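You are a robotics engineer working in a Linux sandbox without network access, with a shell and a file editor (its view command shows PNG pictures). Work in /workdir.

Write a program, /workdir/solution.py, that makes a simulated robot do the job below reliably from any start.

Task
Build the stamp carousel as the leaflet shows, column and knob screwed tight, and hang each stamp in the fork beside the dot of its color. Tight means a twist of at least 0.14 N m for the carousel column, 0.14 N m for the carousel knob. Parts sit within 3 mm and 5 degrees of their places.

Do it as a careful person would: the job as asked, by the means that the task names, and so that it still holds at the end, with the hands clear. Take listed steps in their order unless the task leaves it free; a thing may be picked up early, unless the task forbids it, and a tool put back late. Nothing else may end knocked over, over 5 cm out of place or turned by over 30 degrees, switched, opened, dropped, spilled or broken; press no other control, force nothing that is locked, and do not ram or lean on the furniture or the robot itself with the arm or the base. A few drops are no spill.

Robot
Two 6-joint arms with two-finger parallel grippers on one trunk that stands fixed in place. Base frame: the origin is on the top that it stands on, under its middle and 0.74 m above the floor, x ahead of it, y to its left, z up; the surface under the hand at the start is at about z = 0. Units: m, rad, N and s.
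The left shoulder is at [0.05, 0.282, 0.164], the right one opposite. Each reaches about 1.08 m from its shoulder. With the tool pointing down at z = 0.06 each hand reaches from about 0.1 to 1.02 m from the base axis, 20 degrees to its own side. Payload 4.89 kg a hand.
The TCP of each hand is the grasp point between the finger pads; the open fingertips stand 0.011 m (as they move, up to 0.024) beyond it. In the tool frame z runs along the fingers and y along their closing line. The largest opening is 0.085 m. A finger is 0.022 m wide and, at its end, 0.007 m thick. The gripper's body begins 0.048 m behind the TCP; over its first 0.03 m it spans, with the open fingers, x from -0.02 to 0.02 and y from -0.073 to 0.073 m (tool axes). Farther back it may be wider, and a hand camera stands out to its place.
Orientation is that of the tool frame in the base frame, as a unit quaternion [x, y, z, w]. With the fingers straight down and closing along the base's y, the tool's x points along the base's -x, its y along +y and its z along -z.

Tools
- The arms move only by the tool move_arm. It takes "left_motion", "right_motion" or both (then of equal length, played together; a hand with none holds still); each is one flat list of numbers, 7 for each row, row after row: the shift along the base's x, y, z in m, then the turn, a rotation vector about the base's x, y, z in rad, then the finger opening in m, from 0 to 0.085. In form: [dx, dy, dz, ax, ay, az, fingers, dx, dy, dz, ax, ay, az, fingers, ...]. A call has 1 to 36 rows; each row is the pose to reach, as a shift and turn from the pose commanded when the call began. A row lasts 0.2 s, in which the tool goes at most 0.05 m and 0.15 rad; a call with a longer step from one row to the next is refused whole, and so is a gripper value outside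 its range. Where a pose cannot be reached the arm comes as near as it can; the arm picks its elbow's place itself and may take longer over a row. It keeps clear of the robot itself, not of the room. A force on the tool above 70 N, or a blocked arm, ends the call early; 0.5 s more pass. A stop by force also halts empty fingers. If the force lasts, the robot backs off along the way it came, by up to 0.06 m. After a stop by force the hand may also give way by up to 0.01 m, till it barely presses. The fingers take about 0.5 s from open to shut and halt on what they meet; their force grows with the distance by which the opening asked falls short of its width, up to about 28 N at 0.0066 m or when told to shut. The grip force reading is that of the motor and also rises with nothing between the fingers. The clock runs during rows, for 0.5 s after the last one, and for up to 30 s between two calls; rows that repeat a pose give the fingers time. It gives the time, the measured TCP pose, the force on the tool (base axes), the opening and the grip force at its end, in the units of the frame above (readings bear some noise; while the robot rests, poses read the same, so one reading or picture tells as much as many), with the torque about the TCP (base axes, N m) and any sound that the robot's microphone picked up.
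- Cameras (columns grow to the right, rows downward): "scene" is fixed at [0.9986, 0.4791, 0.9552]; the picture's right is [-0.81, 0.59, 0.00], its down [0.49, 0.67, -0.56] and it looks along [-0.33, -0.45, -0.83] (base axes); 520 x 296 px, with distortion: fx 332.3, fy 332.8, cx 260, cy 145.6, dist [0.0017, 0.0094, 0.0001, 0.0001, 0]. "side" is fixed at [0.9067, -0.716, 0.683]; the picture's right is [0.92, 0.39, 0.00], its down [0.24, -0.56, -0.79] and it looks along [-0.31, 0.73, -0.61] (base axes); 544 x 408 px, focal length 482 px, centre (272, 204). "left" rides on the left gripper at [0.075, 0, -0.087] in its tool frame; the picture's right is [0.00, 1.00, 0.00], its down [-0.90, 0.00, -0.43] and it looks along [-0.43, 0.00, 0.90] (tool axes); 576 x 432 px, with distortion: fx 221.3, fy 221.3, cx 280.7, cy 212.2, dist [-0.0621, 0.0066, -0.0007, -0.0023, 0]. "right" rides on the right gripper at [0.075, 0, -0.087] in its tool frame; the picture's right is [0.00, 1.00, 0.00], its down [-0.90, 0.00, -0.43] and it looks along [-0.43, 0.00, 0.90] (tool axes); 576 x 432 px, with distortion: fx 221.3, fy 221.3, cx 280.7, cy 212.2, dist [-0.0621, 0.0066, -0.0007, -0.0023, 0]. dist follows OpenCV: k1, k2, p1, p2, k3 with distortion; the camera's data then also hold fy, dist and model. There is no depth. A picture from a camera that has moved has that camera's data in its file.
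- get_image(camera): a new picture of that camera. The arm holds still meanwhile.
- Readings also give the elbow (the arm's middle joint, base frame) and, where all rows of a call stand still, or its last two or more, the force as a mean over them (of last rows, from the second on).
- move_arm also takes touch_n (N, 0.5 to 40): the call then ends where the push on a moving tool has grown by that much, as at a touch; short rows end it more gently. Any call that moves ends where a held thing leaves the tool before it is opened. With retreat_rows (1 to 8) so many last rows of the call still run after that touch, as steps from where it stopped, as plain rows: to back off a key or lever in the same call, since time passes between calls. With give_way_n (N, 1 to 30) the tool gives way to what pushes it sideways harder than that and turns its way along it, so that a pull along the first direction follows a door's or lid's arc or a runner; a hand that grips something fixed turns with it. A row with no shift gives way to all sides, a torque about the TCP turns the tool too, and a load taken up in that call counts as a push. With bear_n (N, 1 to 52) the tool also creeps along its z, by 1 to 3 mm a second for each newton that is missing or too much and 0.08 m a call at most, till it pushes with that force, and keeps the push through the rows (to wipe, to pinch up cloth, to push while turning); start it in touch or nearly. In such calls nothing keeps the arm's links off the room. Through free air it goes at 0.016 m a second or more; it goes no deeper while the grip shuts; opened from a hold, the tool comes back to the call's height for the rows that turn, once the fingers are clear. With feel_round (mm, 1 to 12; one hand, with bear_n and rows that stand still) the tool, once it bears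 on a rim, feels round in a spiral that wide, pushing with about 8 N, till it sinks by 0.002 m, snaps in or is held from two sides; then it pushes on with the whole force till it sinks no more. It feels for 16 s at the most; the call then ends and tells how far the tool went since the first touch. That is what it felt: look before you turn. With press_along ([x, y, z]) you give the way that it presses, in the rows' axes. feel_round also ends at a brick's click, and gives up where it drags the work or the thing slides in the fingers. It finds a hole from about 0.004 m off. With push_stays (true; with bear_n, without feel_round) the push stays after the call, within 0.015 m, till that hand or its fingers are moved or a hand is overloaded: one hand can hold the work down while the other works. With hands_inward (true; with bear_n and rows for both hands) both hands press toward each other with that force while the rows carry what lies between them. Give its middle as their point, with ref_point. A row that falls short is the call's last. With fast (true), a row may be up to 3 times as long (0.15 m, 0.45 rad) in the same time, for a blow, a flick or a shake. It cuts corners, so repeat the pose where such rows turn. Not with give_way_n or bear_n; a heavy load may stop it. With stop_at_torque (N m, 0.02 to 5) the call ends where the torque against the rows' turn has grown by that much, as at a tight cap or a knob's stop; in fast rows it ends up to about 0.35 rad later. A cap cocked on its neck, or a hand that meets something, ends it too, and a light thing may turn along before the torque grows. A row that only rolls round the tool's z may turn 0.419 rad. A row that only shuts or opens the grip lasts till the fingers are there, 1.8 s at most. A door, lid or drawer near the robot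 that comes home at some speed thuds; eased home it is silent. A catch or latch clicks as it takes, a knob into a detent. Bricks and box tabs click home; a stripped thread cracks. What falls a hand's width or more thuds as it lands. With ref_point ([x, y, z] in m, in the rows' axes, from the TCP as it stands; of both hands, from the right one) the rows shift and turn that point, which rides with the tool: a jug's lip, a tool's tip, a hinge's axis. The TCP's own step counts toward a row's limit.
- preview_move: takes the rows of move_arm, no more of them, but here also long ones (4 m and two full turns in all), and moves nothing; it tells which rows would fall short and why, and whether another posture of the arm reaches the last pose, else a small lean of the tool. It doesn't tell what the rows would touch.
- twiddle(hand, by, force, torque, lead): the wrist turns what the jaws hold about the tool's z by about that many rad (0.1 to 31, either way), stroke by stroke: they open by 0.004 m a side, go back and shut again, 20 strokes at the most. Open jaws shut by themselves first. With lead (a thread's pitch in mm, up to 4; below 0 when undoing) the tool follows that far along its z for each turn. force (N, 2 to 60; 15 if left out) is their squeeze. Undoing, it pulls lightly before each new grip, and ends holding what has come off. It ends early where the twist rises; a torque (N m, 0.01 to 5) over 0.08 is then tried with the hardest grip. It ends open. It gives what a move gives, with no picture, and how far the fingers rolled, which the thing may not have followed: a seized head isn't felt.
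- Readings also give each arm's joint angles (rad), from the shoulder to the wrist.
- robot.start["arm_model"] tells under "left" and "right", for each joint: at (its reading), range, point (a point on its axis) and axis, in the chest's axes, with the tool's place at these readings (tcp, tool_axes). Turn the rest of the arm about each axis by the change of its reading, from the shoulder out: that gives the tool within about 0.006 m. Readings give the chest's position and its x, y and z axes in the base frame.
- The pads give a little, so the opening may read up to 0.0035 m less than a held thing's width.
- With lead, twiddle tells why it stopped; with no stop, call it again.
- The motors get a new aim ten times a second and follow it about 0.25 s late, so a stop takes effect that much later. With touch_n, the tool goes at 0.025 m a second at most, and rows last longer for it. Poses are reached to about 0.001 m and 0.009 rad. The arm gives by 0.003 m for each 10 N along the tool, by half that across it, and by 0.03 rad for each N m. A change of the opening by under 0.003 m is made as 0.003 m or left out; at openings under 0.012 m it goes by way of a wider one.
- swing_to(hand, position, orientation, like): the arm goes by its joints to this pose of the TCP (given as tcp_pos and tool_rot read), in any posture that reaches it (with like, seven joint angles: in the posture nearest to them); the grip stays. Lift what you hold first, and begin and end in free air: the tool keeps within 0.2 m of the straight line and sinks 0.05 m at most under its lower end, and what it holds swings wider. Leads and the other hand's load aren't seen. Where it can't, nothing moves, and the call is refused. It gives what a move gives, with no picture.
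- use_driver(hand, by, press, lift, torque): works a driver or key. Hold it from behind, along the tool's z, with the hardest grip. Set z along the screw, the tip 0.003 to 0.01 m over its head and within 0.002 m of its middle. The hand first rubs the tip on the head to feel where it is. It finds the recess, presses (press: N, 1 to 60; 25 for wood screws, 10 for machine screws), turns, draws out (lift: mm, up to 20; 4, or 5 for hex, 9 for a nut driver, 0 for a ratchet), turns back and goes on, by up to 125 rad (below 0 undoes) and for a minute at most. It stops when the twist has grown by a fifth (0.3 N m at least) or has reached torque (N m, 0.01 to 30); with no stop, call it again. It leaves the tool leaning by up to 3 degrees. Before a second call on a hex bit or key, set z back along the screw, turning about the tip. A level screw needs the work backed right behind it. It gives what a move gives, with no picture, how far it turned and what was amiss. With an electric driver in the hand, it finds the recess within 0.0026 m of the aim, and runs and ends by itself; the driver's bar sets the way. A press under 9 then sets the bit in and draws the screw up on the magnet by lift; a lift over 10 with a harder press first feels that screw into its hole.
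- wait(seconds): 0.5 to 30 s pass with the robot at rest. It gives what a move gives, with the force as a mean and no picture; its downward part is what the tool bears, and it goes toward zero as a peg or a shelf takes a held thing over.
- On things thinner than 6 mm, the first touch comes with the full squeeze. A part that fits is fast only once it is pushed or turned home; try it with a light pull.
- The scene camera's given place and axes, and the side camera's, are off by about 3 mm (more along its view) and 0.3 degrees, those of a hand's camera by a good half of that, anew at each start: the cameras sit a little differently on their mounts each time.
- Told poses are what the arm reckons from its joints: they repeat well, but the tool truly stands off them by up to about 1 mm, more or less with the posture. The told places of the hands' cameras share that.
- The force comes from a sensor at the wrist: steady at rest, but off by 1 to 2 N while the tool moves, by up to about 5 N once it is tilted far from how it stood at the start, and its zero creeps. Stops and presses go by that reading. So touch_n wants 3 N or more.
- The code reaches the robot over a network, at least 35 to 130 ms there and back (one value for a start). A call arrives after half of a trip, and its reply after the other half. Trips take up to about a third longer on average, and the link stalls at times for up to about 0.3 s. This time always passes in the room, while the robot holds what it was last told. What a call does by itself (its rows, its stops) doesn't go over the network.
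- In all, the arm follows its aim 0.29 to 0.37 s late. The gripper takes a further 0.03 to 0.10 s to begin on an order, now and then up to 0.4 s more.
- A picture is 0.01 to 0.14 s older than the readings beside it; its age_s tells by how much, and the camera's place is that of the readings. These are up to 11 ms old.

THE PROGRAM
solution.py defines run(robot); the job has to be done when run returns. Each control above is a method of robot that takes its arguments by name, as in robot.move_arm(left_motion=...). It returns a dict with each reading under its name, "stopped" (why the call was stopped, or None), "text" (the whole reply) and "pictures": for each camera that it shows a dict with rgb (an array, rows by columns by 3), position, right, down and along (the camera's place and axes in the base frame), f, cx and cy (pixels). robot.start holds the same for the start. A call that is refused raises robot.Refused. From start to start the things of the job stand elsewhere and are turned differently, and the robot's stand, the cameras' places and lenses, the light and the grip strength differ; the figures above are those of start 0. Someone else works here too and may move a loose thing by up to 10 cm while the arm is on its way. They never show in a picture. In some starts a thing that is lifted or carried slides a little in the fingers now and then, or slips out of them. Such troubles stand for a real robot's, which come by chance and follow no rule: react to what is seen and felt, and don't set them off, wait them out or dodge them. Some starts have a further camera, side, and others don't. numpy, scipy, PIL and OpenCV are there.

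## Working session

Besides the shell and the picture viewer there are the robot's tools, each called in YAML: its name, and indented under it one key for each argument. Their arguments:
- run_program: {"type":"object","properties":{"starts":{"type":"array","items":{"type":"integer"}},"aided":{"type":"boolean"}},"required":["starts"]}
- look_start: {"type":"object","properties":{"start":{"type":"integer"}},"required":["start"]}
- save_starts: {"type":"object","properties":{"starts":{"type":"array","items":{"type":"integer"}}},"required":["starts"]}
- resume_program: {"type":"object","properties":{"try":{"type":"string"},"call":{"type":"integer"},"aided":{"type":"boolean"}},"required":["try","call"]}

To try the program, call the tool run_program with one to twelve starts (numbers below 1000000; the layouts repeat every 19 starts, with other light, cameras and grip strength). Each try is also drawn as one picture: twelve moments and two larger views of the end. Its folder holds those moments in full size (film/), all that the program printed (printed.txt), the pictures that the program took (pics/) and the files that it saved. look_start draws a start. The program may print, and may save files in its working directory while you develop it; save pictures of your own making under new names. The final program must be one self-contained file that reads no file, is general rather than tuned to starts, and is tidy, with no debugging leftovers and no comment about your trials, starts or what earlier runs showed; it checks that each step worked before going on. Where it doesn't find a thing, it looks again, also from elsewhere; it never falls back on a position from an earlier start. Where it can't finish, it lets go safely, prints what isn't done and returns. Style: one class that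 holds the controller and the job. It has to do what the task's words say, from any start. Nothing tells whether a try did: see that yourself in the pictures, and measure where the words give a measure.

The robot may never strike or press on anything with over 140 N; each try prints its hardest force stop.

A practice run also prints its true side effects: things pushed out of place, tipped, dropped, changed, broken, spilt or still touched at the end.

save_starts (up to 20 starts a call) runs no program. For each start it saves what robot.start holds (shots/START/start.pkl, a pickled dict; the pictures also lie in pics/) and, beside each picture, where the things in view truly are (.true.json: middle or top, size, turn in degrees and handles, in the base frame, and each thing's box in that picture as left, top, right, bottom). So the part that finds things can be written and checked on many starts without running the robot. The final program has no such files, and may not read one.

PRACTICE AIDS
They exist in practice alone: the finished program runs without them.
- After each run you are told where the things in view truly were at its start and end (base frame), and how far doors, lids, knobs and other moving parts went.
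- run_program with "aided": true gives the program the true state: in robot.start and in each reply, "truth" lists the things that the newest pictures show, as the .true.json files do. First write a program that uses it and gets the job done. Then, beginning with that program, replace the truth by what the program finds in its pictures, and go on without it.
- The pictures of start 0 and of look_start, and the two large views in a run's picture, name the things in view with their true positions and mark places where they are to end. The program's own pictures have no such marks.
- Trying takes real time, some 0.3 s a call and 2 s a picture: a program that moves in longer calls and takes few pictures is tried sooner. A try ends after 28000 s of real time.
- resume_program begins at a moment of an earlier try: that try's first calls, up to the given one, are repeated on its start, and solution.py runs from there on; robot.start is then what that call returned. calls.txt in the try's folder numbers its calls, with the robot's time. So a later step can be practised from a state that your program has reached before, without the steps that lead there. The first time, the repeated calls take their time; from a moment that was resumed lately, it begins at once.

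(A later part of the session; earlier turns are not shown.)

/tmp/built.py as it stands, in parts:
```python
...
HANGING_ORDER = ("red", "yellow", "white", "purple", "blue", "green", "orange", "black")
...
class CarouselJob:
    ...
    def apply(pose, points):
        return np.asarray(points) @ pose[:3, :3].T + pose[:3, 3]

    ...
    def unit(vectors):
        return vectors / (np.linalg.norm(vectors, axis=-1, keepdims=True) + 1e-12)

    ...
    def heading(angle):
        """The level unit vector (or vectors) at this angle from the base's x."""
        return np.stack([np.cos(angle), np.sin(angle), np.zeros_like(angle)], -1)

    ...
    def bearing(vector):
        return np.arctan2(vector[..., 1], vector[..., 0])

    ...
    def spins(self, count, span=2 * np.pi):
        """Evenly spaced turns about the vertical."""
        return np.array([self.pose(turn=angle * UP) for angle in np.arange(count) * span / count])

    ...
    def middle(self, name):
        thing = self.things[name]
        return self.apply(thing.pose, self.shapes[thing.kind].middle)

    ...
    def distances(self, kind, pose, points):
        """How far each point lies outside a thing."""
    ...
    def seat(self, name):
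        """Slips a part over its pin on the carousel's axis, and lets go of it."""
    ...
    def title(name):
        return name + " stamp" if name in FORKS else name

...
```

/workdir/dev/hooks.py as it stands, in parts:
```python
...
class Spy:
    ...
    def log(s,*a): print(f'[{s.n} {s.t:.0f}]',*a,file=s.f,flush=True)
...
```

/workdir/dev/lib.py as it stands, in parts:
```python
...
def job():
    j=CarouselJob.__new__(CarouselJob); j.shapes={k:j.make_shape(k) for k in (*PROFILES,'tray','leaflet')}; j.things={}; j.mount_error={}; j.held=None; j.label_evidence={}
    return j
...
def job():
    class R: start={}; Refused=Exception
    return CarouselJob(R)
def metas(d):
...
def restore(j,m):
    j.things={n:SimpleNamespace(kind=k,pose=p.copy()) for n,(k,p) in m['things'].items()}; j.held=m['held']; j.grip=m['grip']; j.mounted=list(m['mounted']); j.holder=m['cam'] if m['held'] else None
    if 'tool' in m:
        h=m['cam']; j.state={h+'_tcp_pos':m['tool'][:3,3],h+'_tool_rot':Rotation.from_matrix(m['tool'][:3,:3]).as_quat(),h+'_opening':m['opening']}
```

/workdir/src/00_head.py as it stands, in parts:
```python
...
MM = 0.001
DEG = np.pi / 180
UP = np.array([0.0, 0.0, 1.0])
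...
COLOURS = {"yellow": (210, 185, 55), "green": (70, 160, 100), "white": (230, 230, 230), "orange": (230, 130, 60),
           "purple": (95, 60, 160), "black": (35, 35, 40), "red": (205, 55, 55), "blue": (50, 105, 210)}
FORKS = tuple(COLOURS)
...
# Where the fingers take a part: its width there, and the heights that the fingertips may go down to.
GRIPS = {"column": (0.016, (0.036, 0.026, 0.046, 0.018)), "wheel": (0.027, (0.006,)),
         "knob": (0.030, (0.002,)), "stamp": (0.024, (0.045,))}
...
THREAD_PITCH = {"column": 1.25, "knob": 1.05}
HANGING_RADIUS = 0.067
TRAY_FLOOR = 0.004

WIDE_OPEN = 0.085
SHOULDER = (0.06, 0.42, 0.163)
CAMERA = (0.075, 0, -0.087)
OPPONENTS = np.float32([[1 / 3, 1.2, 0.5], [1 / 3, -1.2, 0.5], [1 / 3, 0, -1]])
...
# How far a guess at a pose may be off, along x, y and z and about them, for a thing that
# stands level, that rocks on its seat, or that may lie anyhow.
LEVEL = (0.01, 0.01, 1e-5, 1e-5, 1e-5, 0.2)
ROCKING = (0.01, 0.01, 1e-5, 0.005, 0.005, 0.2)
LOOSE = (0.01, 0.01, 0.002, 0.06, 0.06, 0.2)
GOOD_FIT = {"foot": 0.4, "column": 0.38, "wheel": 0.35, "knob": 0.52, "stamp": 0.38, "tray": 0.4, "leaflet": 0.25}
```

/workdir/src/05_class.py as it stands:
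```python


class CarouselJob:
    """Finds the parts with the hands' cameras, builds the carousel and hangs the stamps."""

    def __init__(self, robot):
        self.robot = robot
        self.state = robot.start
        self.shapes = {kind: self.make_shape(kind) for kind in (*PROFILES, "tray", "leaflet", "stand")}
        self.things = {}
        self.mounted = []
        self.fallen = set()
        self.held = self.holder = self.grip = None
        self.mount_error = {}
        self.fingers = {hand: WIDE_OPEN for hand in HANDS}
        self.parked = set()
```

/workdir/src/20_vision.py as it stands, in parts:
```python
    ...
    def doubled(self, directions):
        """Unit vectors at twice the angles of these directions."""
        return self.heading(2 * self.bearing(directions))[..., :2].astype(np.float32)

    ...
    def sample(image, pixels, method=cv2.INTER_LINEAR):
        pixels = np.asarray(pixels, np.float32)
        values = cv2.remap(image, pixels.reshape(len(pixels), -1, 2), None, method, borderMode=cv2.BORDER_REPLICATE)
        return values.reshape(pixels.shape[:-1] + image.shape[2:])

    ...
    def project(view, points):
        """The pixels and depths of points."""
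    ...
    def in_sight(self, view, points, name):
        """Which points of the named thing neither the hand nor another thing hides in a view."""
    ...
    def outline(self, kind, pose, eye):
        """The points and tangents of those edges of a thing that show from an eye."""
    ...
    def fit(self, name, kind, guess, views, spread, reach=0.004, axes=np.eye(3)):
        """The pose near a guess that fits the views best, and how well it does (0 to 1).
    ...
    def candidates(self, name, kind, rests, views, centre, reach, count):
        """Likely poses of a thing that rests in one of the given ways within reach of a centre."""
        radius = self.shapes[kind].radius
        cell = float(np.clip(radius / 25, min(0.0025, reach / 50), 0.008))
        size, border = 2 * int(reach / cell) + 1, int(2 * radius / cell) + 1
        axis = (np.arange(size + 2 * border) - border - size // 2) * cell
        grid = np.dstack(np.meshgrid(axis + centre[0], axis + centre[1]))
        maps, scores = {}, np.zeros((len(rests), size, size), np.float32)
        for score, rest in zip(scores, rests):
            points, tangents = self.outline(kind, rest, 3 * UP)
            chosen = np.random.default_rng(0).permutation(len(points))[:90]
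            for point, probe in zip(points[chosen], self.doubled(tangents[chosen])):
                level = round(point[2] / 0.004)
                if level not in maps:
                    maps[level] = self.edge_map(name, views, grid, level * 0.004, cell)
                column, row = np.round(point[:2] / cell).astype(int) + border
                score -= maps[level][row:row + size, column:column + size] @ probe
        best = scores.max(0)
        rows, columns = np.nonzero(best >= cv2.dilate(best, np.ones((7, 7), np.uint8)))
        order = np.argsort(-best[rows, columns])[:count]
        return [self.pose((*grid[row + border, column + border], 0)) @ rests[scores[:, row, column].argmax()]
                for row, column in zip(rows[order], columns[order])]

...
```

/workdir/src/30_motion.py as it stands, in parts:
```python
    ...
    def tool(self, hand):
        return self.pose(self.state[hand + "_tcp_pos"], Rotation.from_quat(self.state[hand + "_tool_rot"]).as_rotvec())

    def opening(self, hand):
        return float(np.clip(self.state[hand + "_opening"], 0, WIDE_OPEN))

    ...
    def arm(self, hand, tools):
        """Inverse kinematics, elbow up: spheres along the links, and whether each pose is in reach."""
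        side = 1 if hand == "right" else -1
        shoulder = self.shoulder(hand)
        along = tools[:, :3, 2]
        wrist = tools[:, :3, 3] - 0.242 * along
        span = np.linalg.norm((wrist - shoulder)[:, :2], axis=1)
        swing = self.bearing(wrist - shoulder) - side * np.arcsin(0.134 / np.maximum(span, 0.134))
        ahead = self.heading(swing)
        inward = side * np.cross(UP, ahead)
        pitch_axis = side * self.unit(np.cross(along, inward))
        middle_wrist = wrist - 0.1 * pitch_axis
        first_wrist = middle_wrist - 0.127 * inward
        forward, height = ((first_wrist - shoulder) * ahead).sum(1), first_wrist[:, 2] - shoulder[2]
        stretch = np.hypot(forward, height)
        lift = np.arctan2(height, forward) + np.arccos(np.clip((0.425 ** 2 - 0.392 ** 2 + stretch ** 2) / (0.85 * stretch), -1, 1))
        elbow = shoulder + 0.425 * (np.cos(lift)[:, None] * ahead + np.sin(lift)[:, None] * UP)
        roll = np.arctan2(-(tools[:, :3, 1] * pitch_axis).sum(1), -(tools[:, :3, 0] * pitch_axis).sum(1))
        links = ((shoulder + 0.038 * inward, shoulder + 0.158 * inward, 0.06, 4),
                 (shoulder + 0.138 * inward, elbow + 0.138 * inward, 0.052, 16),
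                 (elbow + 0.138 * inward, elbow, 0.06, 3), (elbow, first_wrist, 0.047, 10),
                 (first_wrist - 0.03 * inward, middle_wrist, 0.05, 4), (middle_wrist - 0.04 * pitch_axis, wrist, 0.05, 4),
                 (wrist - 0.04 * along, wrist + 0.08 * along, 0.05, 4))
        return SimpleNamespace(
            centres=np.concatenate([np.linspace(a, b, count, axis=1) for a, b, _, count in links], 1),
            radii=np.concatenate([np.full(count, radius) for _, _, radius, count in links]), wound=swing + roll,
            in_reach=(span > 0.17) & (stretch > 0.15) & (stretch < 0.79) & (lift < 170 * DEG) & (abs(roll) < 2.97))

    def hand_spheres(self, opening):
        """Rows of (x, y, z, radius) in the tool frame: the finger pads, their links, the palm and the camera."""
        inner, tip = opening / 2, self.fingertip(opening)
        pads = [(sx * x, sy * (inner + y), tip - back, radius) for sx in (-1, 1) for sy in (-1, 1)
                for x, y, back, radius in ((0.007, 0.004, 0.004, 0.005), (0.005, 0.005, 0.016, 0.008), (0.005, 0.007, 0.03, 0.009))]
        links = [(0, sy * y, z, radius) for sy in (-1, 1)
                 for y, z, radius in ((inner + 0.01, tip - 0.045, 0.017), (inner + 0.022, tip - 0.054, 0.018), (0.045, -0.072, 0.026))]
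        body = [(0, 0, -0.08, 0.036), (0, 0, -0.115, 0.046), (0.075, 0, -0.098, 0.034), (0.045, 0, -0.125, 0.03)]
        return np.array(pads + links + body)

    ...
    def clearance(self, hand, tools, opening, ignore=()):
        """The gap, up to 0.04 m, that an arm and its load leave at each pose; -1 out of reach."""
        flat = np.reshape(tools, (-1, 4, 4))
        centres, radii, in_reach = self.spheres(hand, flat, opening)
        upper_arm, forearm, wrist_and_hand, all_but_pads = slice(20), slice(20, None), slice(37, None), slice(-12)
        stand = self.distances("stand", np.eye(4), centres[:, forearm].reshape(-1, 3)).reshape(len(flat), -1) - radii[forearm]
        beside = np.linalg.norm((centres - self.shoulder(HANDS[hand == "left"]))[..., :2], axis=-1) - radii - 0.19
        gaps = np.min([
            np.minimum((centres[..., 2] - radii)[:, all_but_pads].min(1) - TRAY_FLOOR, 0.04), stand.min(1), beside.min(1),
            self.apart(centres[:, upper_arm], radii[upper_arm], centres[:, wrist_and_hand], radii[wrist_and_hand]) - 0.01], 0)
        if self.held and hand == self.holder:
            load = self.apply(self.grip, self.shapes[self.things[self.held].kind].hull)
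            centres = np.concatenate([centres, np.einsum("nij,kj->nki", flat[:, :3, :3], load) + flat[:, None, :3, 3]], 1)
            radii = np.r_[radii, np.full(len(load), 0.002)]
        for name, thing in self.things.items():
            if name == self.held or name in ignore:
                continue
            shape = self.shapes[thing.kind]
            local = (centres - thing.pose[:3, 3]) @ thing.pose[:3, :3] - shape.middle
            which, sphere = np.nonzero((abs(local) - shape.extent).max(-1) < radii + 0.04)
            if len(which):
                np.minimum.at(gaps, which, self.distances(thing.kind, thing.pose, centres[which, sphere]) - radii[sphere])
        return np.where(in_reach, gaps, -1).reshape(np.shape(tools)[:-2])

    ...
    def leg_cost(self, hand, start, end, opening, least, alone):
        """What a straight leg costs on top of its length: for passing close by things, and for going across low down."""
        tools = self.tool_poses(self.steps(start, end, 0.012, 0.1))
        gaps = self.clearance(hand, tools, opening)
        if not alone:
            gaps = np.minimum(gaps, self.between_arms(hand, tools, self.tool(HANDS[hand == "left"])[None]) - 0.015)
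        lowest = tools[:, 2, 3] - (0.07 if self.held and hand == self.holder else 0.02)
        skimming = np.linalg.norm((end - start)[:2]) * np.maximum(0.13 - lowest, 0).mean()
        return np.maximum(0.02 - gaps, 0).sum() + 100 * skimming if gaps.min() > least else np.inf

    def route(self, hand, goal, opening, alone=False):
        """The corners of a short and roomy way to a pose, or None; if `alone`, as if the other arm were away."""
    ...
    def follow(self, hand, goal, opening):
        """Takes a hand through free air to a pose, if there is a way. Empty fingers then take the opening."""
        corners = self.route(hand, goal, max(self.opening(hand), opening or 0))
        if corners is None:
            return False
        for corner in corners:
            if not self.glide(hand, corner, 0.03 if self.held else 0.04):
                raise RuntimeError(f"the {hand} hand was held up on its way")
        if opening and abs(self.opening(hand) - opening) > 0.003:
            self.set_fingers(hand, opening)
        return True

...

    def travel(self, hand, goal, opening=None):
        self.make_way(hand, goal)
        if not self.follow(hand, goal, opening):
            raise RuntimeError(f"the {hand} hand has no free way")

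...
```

```bash
cd /workdir && cp -r src /tmp/src_old && python - <<'E'
import re
def sub(f,a,b,n=1):
    s=open(f).read(); assert s.count(a)>=1,(f,a); open(f,'w').write(s.replace(a,b) if n==0 else s.replace(a,b,n))
H='src/00_head.py'
sub(H,'(0.036, 0.026, 0.046, 0.018)','(0.036, 0.026, 0.046, 0.056, 0.062)')
sub(H,'HANGING_RADIUS = 0.067\n','HANGING_RADIUS = 0.0665\n')
sub(H,'''# stands level, that rocks on its seat, or that may lie anyhow.''','''# stands level, that rocks on its seat, that may lie anyhow, or that has slid in the fingers.''')
sub(H,'''GOOD_FIT = {"foot": 0.4, "column": 0.38, "wheel": 0.35, "knob": 0.52, "stamp": 0.38,''','''SLID = (0.004, 0.002, 0.004, 0.005, 0.1, 0.1)
GOOD_FIT = {"foot": 0.4, "column": 0.4, "wheel": 0.4, "knob": 0.53, "stamp": 0.44,''')
sub(H,'WIDE_OPEN = 0.085\n','WIDE_OPEN = 0.085\nSPARE_OPENING = 0.014\n')
sub('src/05_class.py','''        self.fallen = set()
        self.held = self.holder = self.grip = None
''','''        self.lost = set()
        self.tints = {}
        self.held = self.holder = self.grip = self.taken_from = None
''')
V='src/20_vision.py'
sub(V,'''            chosen = np.random.default_rng(0).permutation(len(points))[:90]
            for point, probe in zip(points[chosen], self.doubled(tangents[chosen])):''','''            spaced = np.unique(np.round(points[:, :2] / 0.004), axis=0, return_index=True)[1]
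            chosen = np.random.default_rng(0).permutation(spaced)[:90]
            for point, probe in zip(points[chosen], self.doubled(tangents[chosen]) / len(chosen)):''')
M='src/30_motion.py'
sub(M,'''        links = ((shoulder + 0.038 * inward, shoulder + 0.158 * inward, 0.06, 4),
                 (shoulder + 0.138 * inward, elbow + 0.138 * inward, 0.052, 16),
''','''        rim = [shoulder + 0.188 * inward + 0.04 * (np.cos(angle) * ahead + np.sin(angle) * UP) for angle in np.arange(8) * 45 * DEG]
        links = (*((point, point, 0.03, 1) for point in rim), (shoulder + 0.038 * inward, shoulder + 0.158 * inward, 0.06, 4),
                 (shoulder + 0.138 * inward, elbow + 0.138 * inward, 0.045, 20),
''')
sub(M,'slice(20), slice(20, None), slice(37, None), slice(-12)','slice(32), slice(32, None), slice(49, None), slice(-12)')
sub(M,'''(0.045, 0, -0.125, 0.03)]''','''(0.045, 0, -0.125, 0.03), (-0.042, 0, -0.093, 0.028)]''')
sub(M,'''        if self.held and hand == self.holder:
            load =''','''        if hand == self.holder:
            load =''')
sub(M,'''        if self.held and hand == self.holder:
            name, part = self.held, self.things[self.held]
            part.pose = self.tool(hand) @ self.grip
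            if self.opening(hand) < GRIPS[part.kind][0] / 3:
                self.held = None
                self.fallen.add(name)
                raise RuntimeError(f"the {self.title(name)} slipped out of the fingers")
''','''        if hand == self.holder:
            name, part = self.held, self.things[self.held]
            part.pose = self.tool(hand) @ self.grip
            if self.opening(hand) < GRIPS[part.kind][0] / 3:
                self.held = self.holder = None
                if name not in self.mounted:
                    self.lost.add(name)
                    part.pose = self.pose(self.middle(name) * (1, 1, 0))
                raise RuntimeError(f"the {self.title(name)} slipped out of the fingers")
''')
sub(M,'(0.07 if self.held and hand == self.holder else 0.02)','(0.07 if hand == self.holder else 0.02)')
sub(M,'''        corners = self.route(hand, goal, max(self.opening(hand), opening or 0))''','''        opening = self.opening(hand) if hand == self.holder else opening
        corners = self.route(hand, goal, max(self.opening(hand), opening))''')
sub(M,'0.03 if self.held else 0.04','0.03 if hand == self.holder else 0.04')
sub(M,'if opening and abs(self.opening(hand) - opening) > 0.003:','if hand != self.holder and abs(self.opening(hand) - opening) > 0.003:')
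sub(M,'def travel(self, hand, goal, opening=None):','def travel(self, hand, goal, opening=WIDE_OPEN):')
E
cat > src/25_recognition.py <<'E'

    # ------------------------------------------------------------------ recognising the things

    def rests(self, name, kind):
        """The ways in which a thing may rest, with its middle over the origin."""
        symmetry = {"foot": 1, "column": 1, "knob": 1, "wheel": 15, "stamp": 12, "tray": 60, "leaflet": 90}[kind]
        span = {"wheel": 45, "stamp": 180, "tray": 180}.get(kind, 360) * DEG
        rests = list(self.spins(symmetry, span))
        if name in self.mounted:
            return [self.pose(self.things[name].pose[2, 3] * UP) @ rest for rest in rests]
        lying = []
        if kind == "column":
            lying = [self.pose((-0.048, 0, 0.0145), (0, pitch * DEG, 0)) for pitch in (95, 89)]
        elif kind == "stamp" and name in self.lost:
            lying = [self.pose((0, 0.034, 0.0115), (89 * DEG, 0, 0)), self.pose((-0.034, 0, 0.022), (0, 102 * DEG, 0))]
        elif kind == "knob" and name in self.lost:
            lying = [self.pose((-0.01, 0, 0.015), (0, 90 * DEG, 0))]
        rests += [spin @ rest for rest in lying for spin in self.spins(48)]
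        return [self.pose((0, 0, 0.002 if kind in GRIPS else 0)) @ rest for rest in rests]

    def settle(self, name, kind, guess, views, reach=0.004):
        """Fits a thing that is at rest. It is taken to stand level on the ground unless the views say otherwise."""
        if name in self.mounted:
            return self.fit(name, kind, guess, views, LOOSE if kind == "stamp" and len(views) > 1 else ROCKING, reach)
        if kind in GRIPS and len(views) > 1:
            guess, score = self.fit(name, kind, guess, views, LOOSE, reach)
            ground = self.ground(guess[:3, 3])
            if guess[2, 2] < np.cos(5 * DEG) or abs(guess[2, 3] - ground) > 0.003:
                return guess, score
            guess = self.pose((*guess[:2, 3], ground), self.bearing(guess[:3, 0]) * UP)
        return self.fit(name, kind, guess, views, LEVEL, reach)

    def overlaps(self, name, kind, pose):
        """Whether a thing at this pose would stick in another one, other than its seat."""
        hull = self.apply(pose, self.shapes[kind].hull)
        core = (hull + hull.mean(0)) / 2
        joined = ("foot", *self.mounted)
        return any(self.distances(thing.kind, thing.pose, core).min() < -0.002 for other, thing in self.things.items()
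                   if other not in (name, *self.lost) and thing.kind != "tray"
                   and not (name in joined and other in joined and thing.kind != kind))

    def search(self, name, kind, views, centre, reach, count=10):
        """Rows of (score, pose), the best first, for where a thing may be within reach of a centre."""
        found = []
        for guess in self.candidates(name, kind, self.rests(name, kind), views, centre, reach, count):
            if kind in GRIPS and name not in self.mounted:
                guess[2, 3] += self.ground(guess[:3, 3]) - 0.002
            pose, score = self.settle(name, kind, guess, views, 0.004 if kind in GRIPS else 0.012)
            if score > GOOD_FIT[kind] and not self.overlaps(name, kind, pose):
                found.append((score, pose))
        return sorted(found, key=lambda row: -row[0])

    def shown(self, name, views):
        """The views that show most of a thing, from nearby."""
        thing, chosen = self.things[name], []
        for view in views:
            eye = view.camera[:3, 3]
            points, _ = self.outline(thing.kind, thing.pose, eye)
            if np.linalg.norm(self.middle(name) - eye) < 0.42 and self.in_sight(view, points, name).mean() > 0.4:
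                chosen.append(view)
        return chosen

    def track(self, name, views, reach=0.14, centre=None):
        """Corrects a thing's pose from new views, and seeks it within reach if it has gone. Tells whether it is there."""
        thing = self.things[name]
        pose, score = self.settle(name, thing.kind, thing.pose, views)
        if score < GOOD_FIT[thing.kind] + 0.1 or name in self.lost:
            found = self.search(name, thing.kind, views, self.middle(name) if centre is None else centre, reach)
            if found and found[0][0] > score + 0.05:
                score, pose = found[0]
        if score < GOOD_FIT[thing.kind]:
            return False
        self.relocate(name, self.turn_to_dots(pose, views) if name == "wheel" else pose)
        return True

    def relocate(self, name, pose):
        """Gives a thing a new pose. What is mounted on the carousel goes along with its anchor."""
        before = self.things[name].pose
        if name == self.anchor():
            shift = self.pose((*(pose - before)[:2, 3], 0))
            for other in ("foot", *self.mounted):
                self.things[other].pose = (pose @ np.linalg.inv(before) if other in FORKS else shift) @ self.things[other].pose
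        self.things[name].pose = pose

    def anchor(self):
        """The part by which the carousel is best seen."""
        return "wheel" if "knob" in self.mounted else "foot"

    def track_others(self, name, views):
        """Follows the carousel, and the loose parts that have plainly left their places, as far as the views show them."""
        if name != self.anchor() and self.shown(self.anchor(), views):
            self.track(self.anchor(), views)
        for other, thing in self.things.items():
            if thing.kind in GRIPS and other not in (name, self.held, *self.mounted):
                good = self.shown(other, views)
                if good and self.settle(other, thing.kind, thing.pose, good)[1] < 0.75 * GOOD_FIT[thing.kind]:
                    self.lost.add(other)
                    found = self.search(other, thing.kind, views, self.middle(other), 0.14)
                    if found and found[0][0] > GOOD_FIT[thing.kind] + 0.08:
                        thing.pose = found[0][1]

    def tint(self, name, views, points):
        """The middling colour at these points of a thing, as a brightness and two hues."""
        values = [self.sample(view.image, self.project(view, points)[0])[self.in_sight(view, points, name)] for view in views]
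        values = np.vstack(values)
        return np.median(values, 0) if len(values) else np.full(3, np.nan)

    def handle_tint(self, name, views):
        handle = self.heading(np.arange(12) * 30 * DEG) * 0.007 + 0.056 * UP
        return self.tint(name, self.shown(name, views) or views, self.apply(self.things[name].pose, handle))

    @staticmethod
    def likeness(tints):
        """How well each of these tints goes with each of the leaflet's colours, whatever the cast and the glare."""
        wanted = np.log(np.array(list(COLOURS.values())) + 25) @ OPPONENTS
        return np.nan_to_num(tints - np.nanmean(tints, 0)) @ (wanted - wanted.mean(0)).T

    def sort_stamps(self, views):
        """Names the stamps after the colours of their handles."""
        stamps = [self.things[name] for name in FORKS]
        tints = np.array([self.handle_tint(name, views) for name in FORKS])
        for stamp, colour in zip(*linear_sum_assignment(self.likeness(tints), maximize=True)):
            self.things[FORKS[colour]], self.tints[FORKS[colour]] = stamps[stamp], tints[stamp]

    def has_its_colour(self, name, views):
        """Whether the stamp that was seen is the named one. If it is another, the two change places."""
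        tint = self.handle_tint(name, views)
        loose = [colour for colour in FORKS if colour == name or colour not in self.mounted]
        colour = min(loose, key=lambda colour: np.linalg.norm(tint - self.tints[colour]) * (0.3 if colour == name else 1))
        self.things[name], self.things[colour] = self.things[colour], self.things[name]
        return colour == name

    def turn_to_dots(self, pose, views):
        """The same pose of the wheel, with its x towards the first of the leaflet's dots."""
        dot = self.heading(np.arange(8) * 45 * DEG) * 0.004 + (0.0388, 0, 0.0057)
        forks = pose @ self.spins(8)
        likeness = self.likeness(np.array([self.tint("wheel", views, self.apply(fork, dot)) for fork in forks]))
        return forks[np.argmax([np.trace(np.roll(likeness, -first, 0)) for first in range(8)])]

    def turn_to_label(self, name, views):
        """Turns a stamp's pose so that its label is on the side of -y. Tells whether both long sides were seen."""
        stamp, woodiness = self.things[name], []
        for side in (-1, 1):
            points = self.apply(stamp.pose, [(x * MM, side * 0.012, z * MM) for x in range(-15, 16, 3) for z in (8, 10, 12)])
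            facing = [view for view in views if side * stamp.pose[:3, 1] @ self.unit(view.camera[:3, 3] - points[16]) > 0.2]
            woodiness.append(self.tint(name, facing, points)[1:] @ (0.4, 1) if facing else np.nan)
        if woodiness[0] > woodiness[1]:
            stamp.pose = stamp.pose @ self.pose(turn=np.pi * UP)
        return not np.isnan(woodiness).any()
E
```

```text
(no output)
```

```bash
cd /workdir && python - <<'E'
def sub(f,a,b,n=1):
    s=open(f).read(); assert s.count(a)>=1,(f,a); open(f,'w').write(s.replace(a,b) if n==0 else s.replace(a,b,n))
R='src/25_recognition.py'
sub(R,'''        loose = [colour for colour in FORKS if colour == name or colour not in self.mounted]
        colour = min(loose, key=lambda colour: np.linalg.norm(tint - self.tints[colour]) * (0.3 if colour == name else 1))
        self.things[name], self.things[colour] = self.things[colour], self.things[name]
        return colour == name
''','''        loose = [name, *(colour for colour in FORKS if colour not in self.mounted)]
        colour = min(loose, key=lambda colour: np.linalg.norm(tint - self.tints[colour]) * (0.3 if colour == name else 1))
        if colour != name:
            self.things[name], self.things[colour] = self.things[colour], self.things[name]
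            self.lost = self.lost - {colour} | {name}
        return colour == name
''')
sub(R,'''        pose, score = self.settle(name, thing.kind, thing.pose, views)
        if score < GOOD_FIT[thing.kind] + 0.1''','''        pose, score = self.settle(name, thing.kind, thing.pose, views)
        score *= not self.overlaps(name, thing.kind, pose)
        if score < GOOD_FIT[thing.kind] + 0.1''')
E
cd dev && cat > t35.py <<'E'
from lib import *
j=job()
for d in sys.argv[1:]:
    M=metas(d); L=[i for i,m in enumerate(M) if m['tag'][:3]==['persevere','hang','fetch'] or m['tag'][-5:-3]==['fetch','locate']]
    L=[i for i,m in enumerate(M) if 'hang' in m['tag'] and 'fetch' in m['tag'] and 'locate' in m['tag']]
    out=[]
    for a,b in zip(L[::2],L[1::2]):
        restore(j,M[b+1]); V=[view(j,M[a]),view(j,M[b])]; j.held=None
        n=next(c for c in HANGING_ORDER if c not in j.mounted); st=j.things[n]; w=[]
        for side in (-1,1):
            P=j.apply(st.pose,[(x*MM,side*.0112,z*MM) for x in range(-15,16,3) for z in (8,10,12)])
            F=[v for v in V if side*st.pose[:3,1]@j.unit(v.camera[:3,3]-P[16])>.2]
            w.append(j.tint(n,F,P)[1:]@(.4,1) if F else np.nan)
        P=j.apply(st.pose,[(x*MM,y*MM,.018) for x in (-18,-15,15,18) for y in (-7,0,7)])
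        t=j.tint(n,V,P)[1:]@(.4,1)
        out.append(f'{w[0]-t:.2f}/{w[1]-t:.2f}')
    print(d,' '.join(out))
E
python t35.py 015_start0 015_start48
```

```text
015_start0 -0.05/0.30 -0.12/0.34 -0.12/0.39 0.02/0.27 -0.04/0.31 -0.16/0.26 -0.12/0.20 -0.24/0.17 -0.18/0.31 -0.23/0.28
015_start48 -0.09/0.26 -0.04/0.19 -0.12/0.24 -0.29/0.19 -0.21/0.24 -0.18/0.23 -0.18/0.18 -0.11/0.25 -0.27/0.25
```

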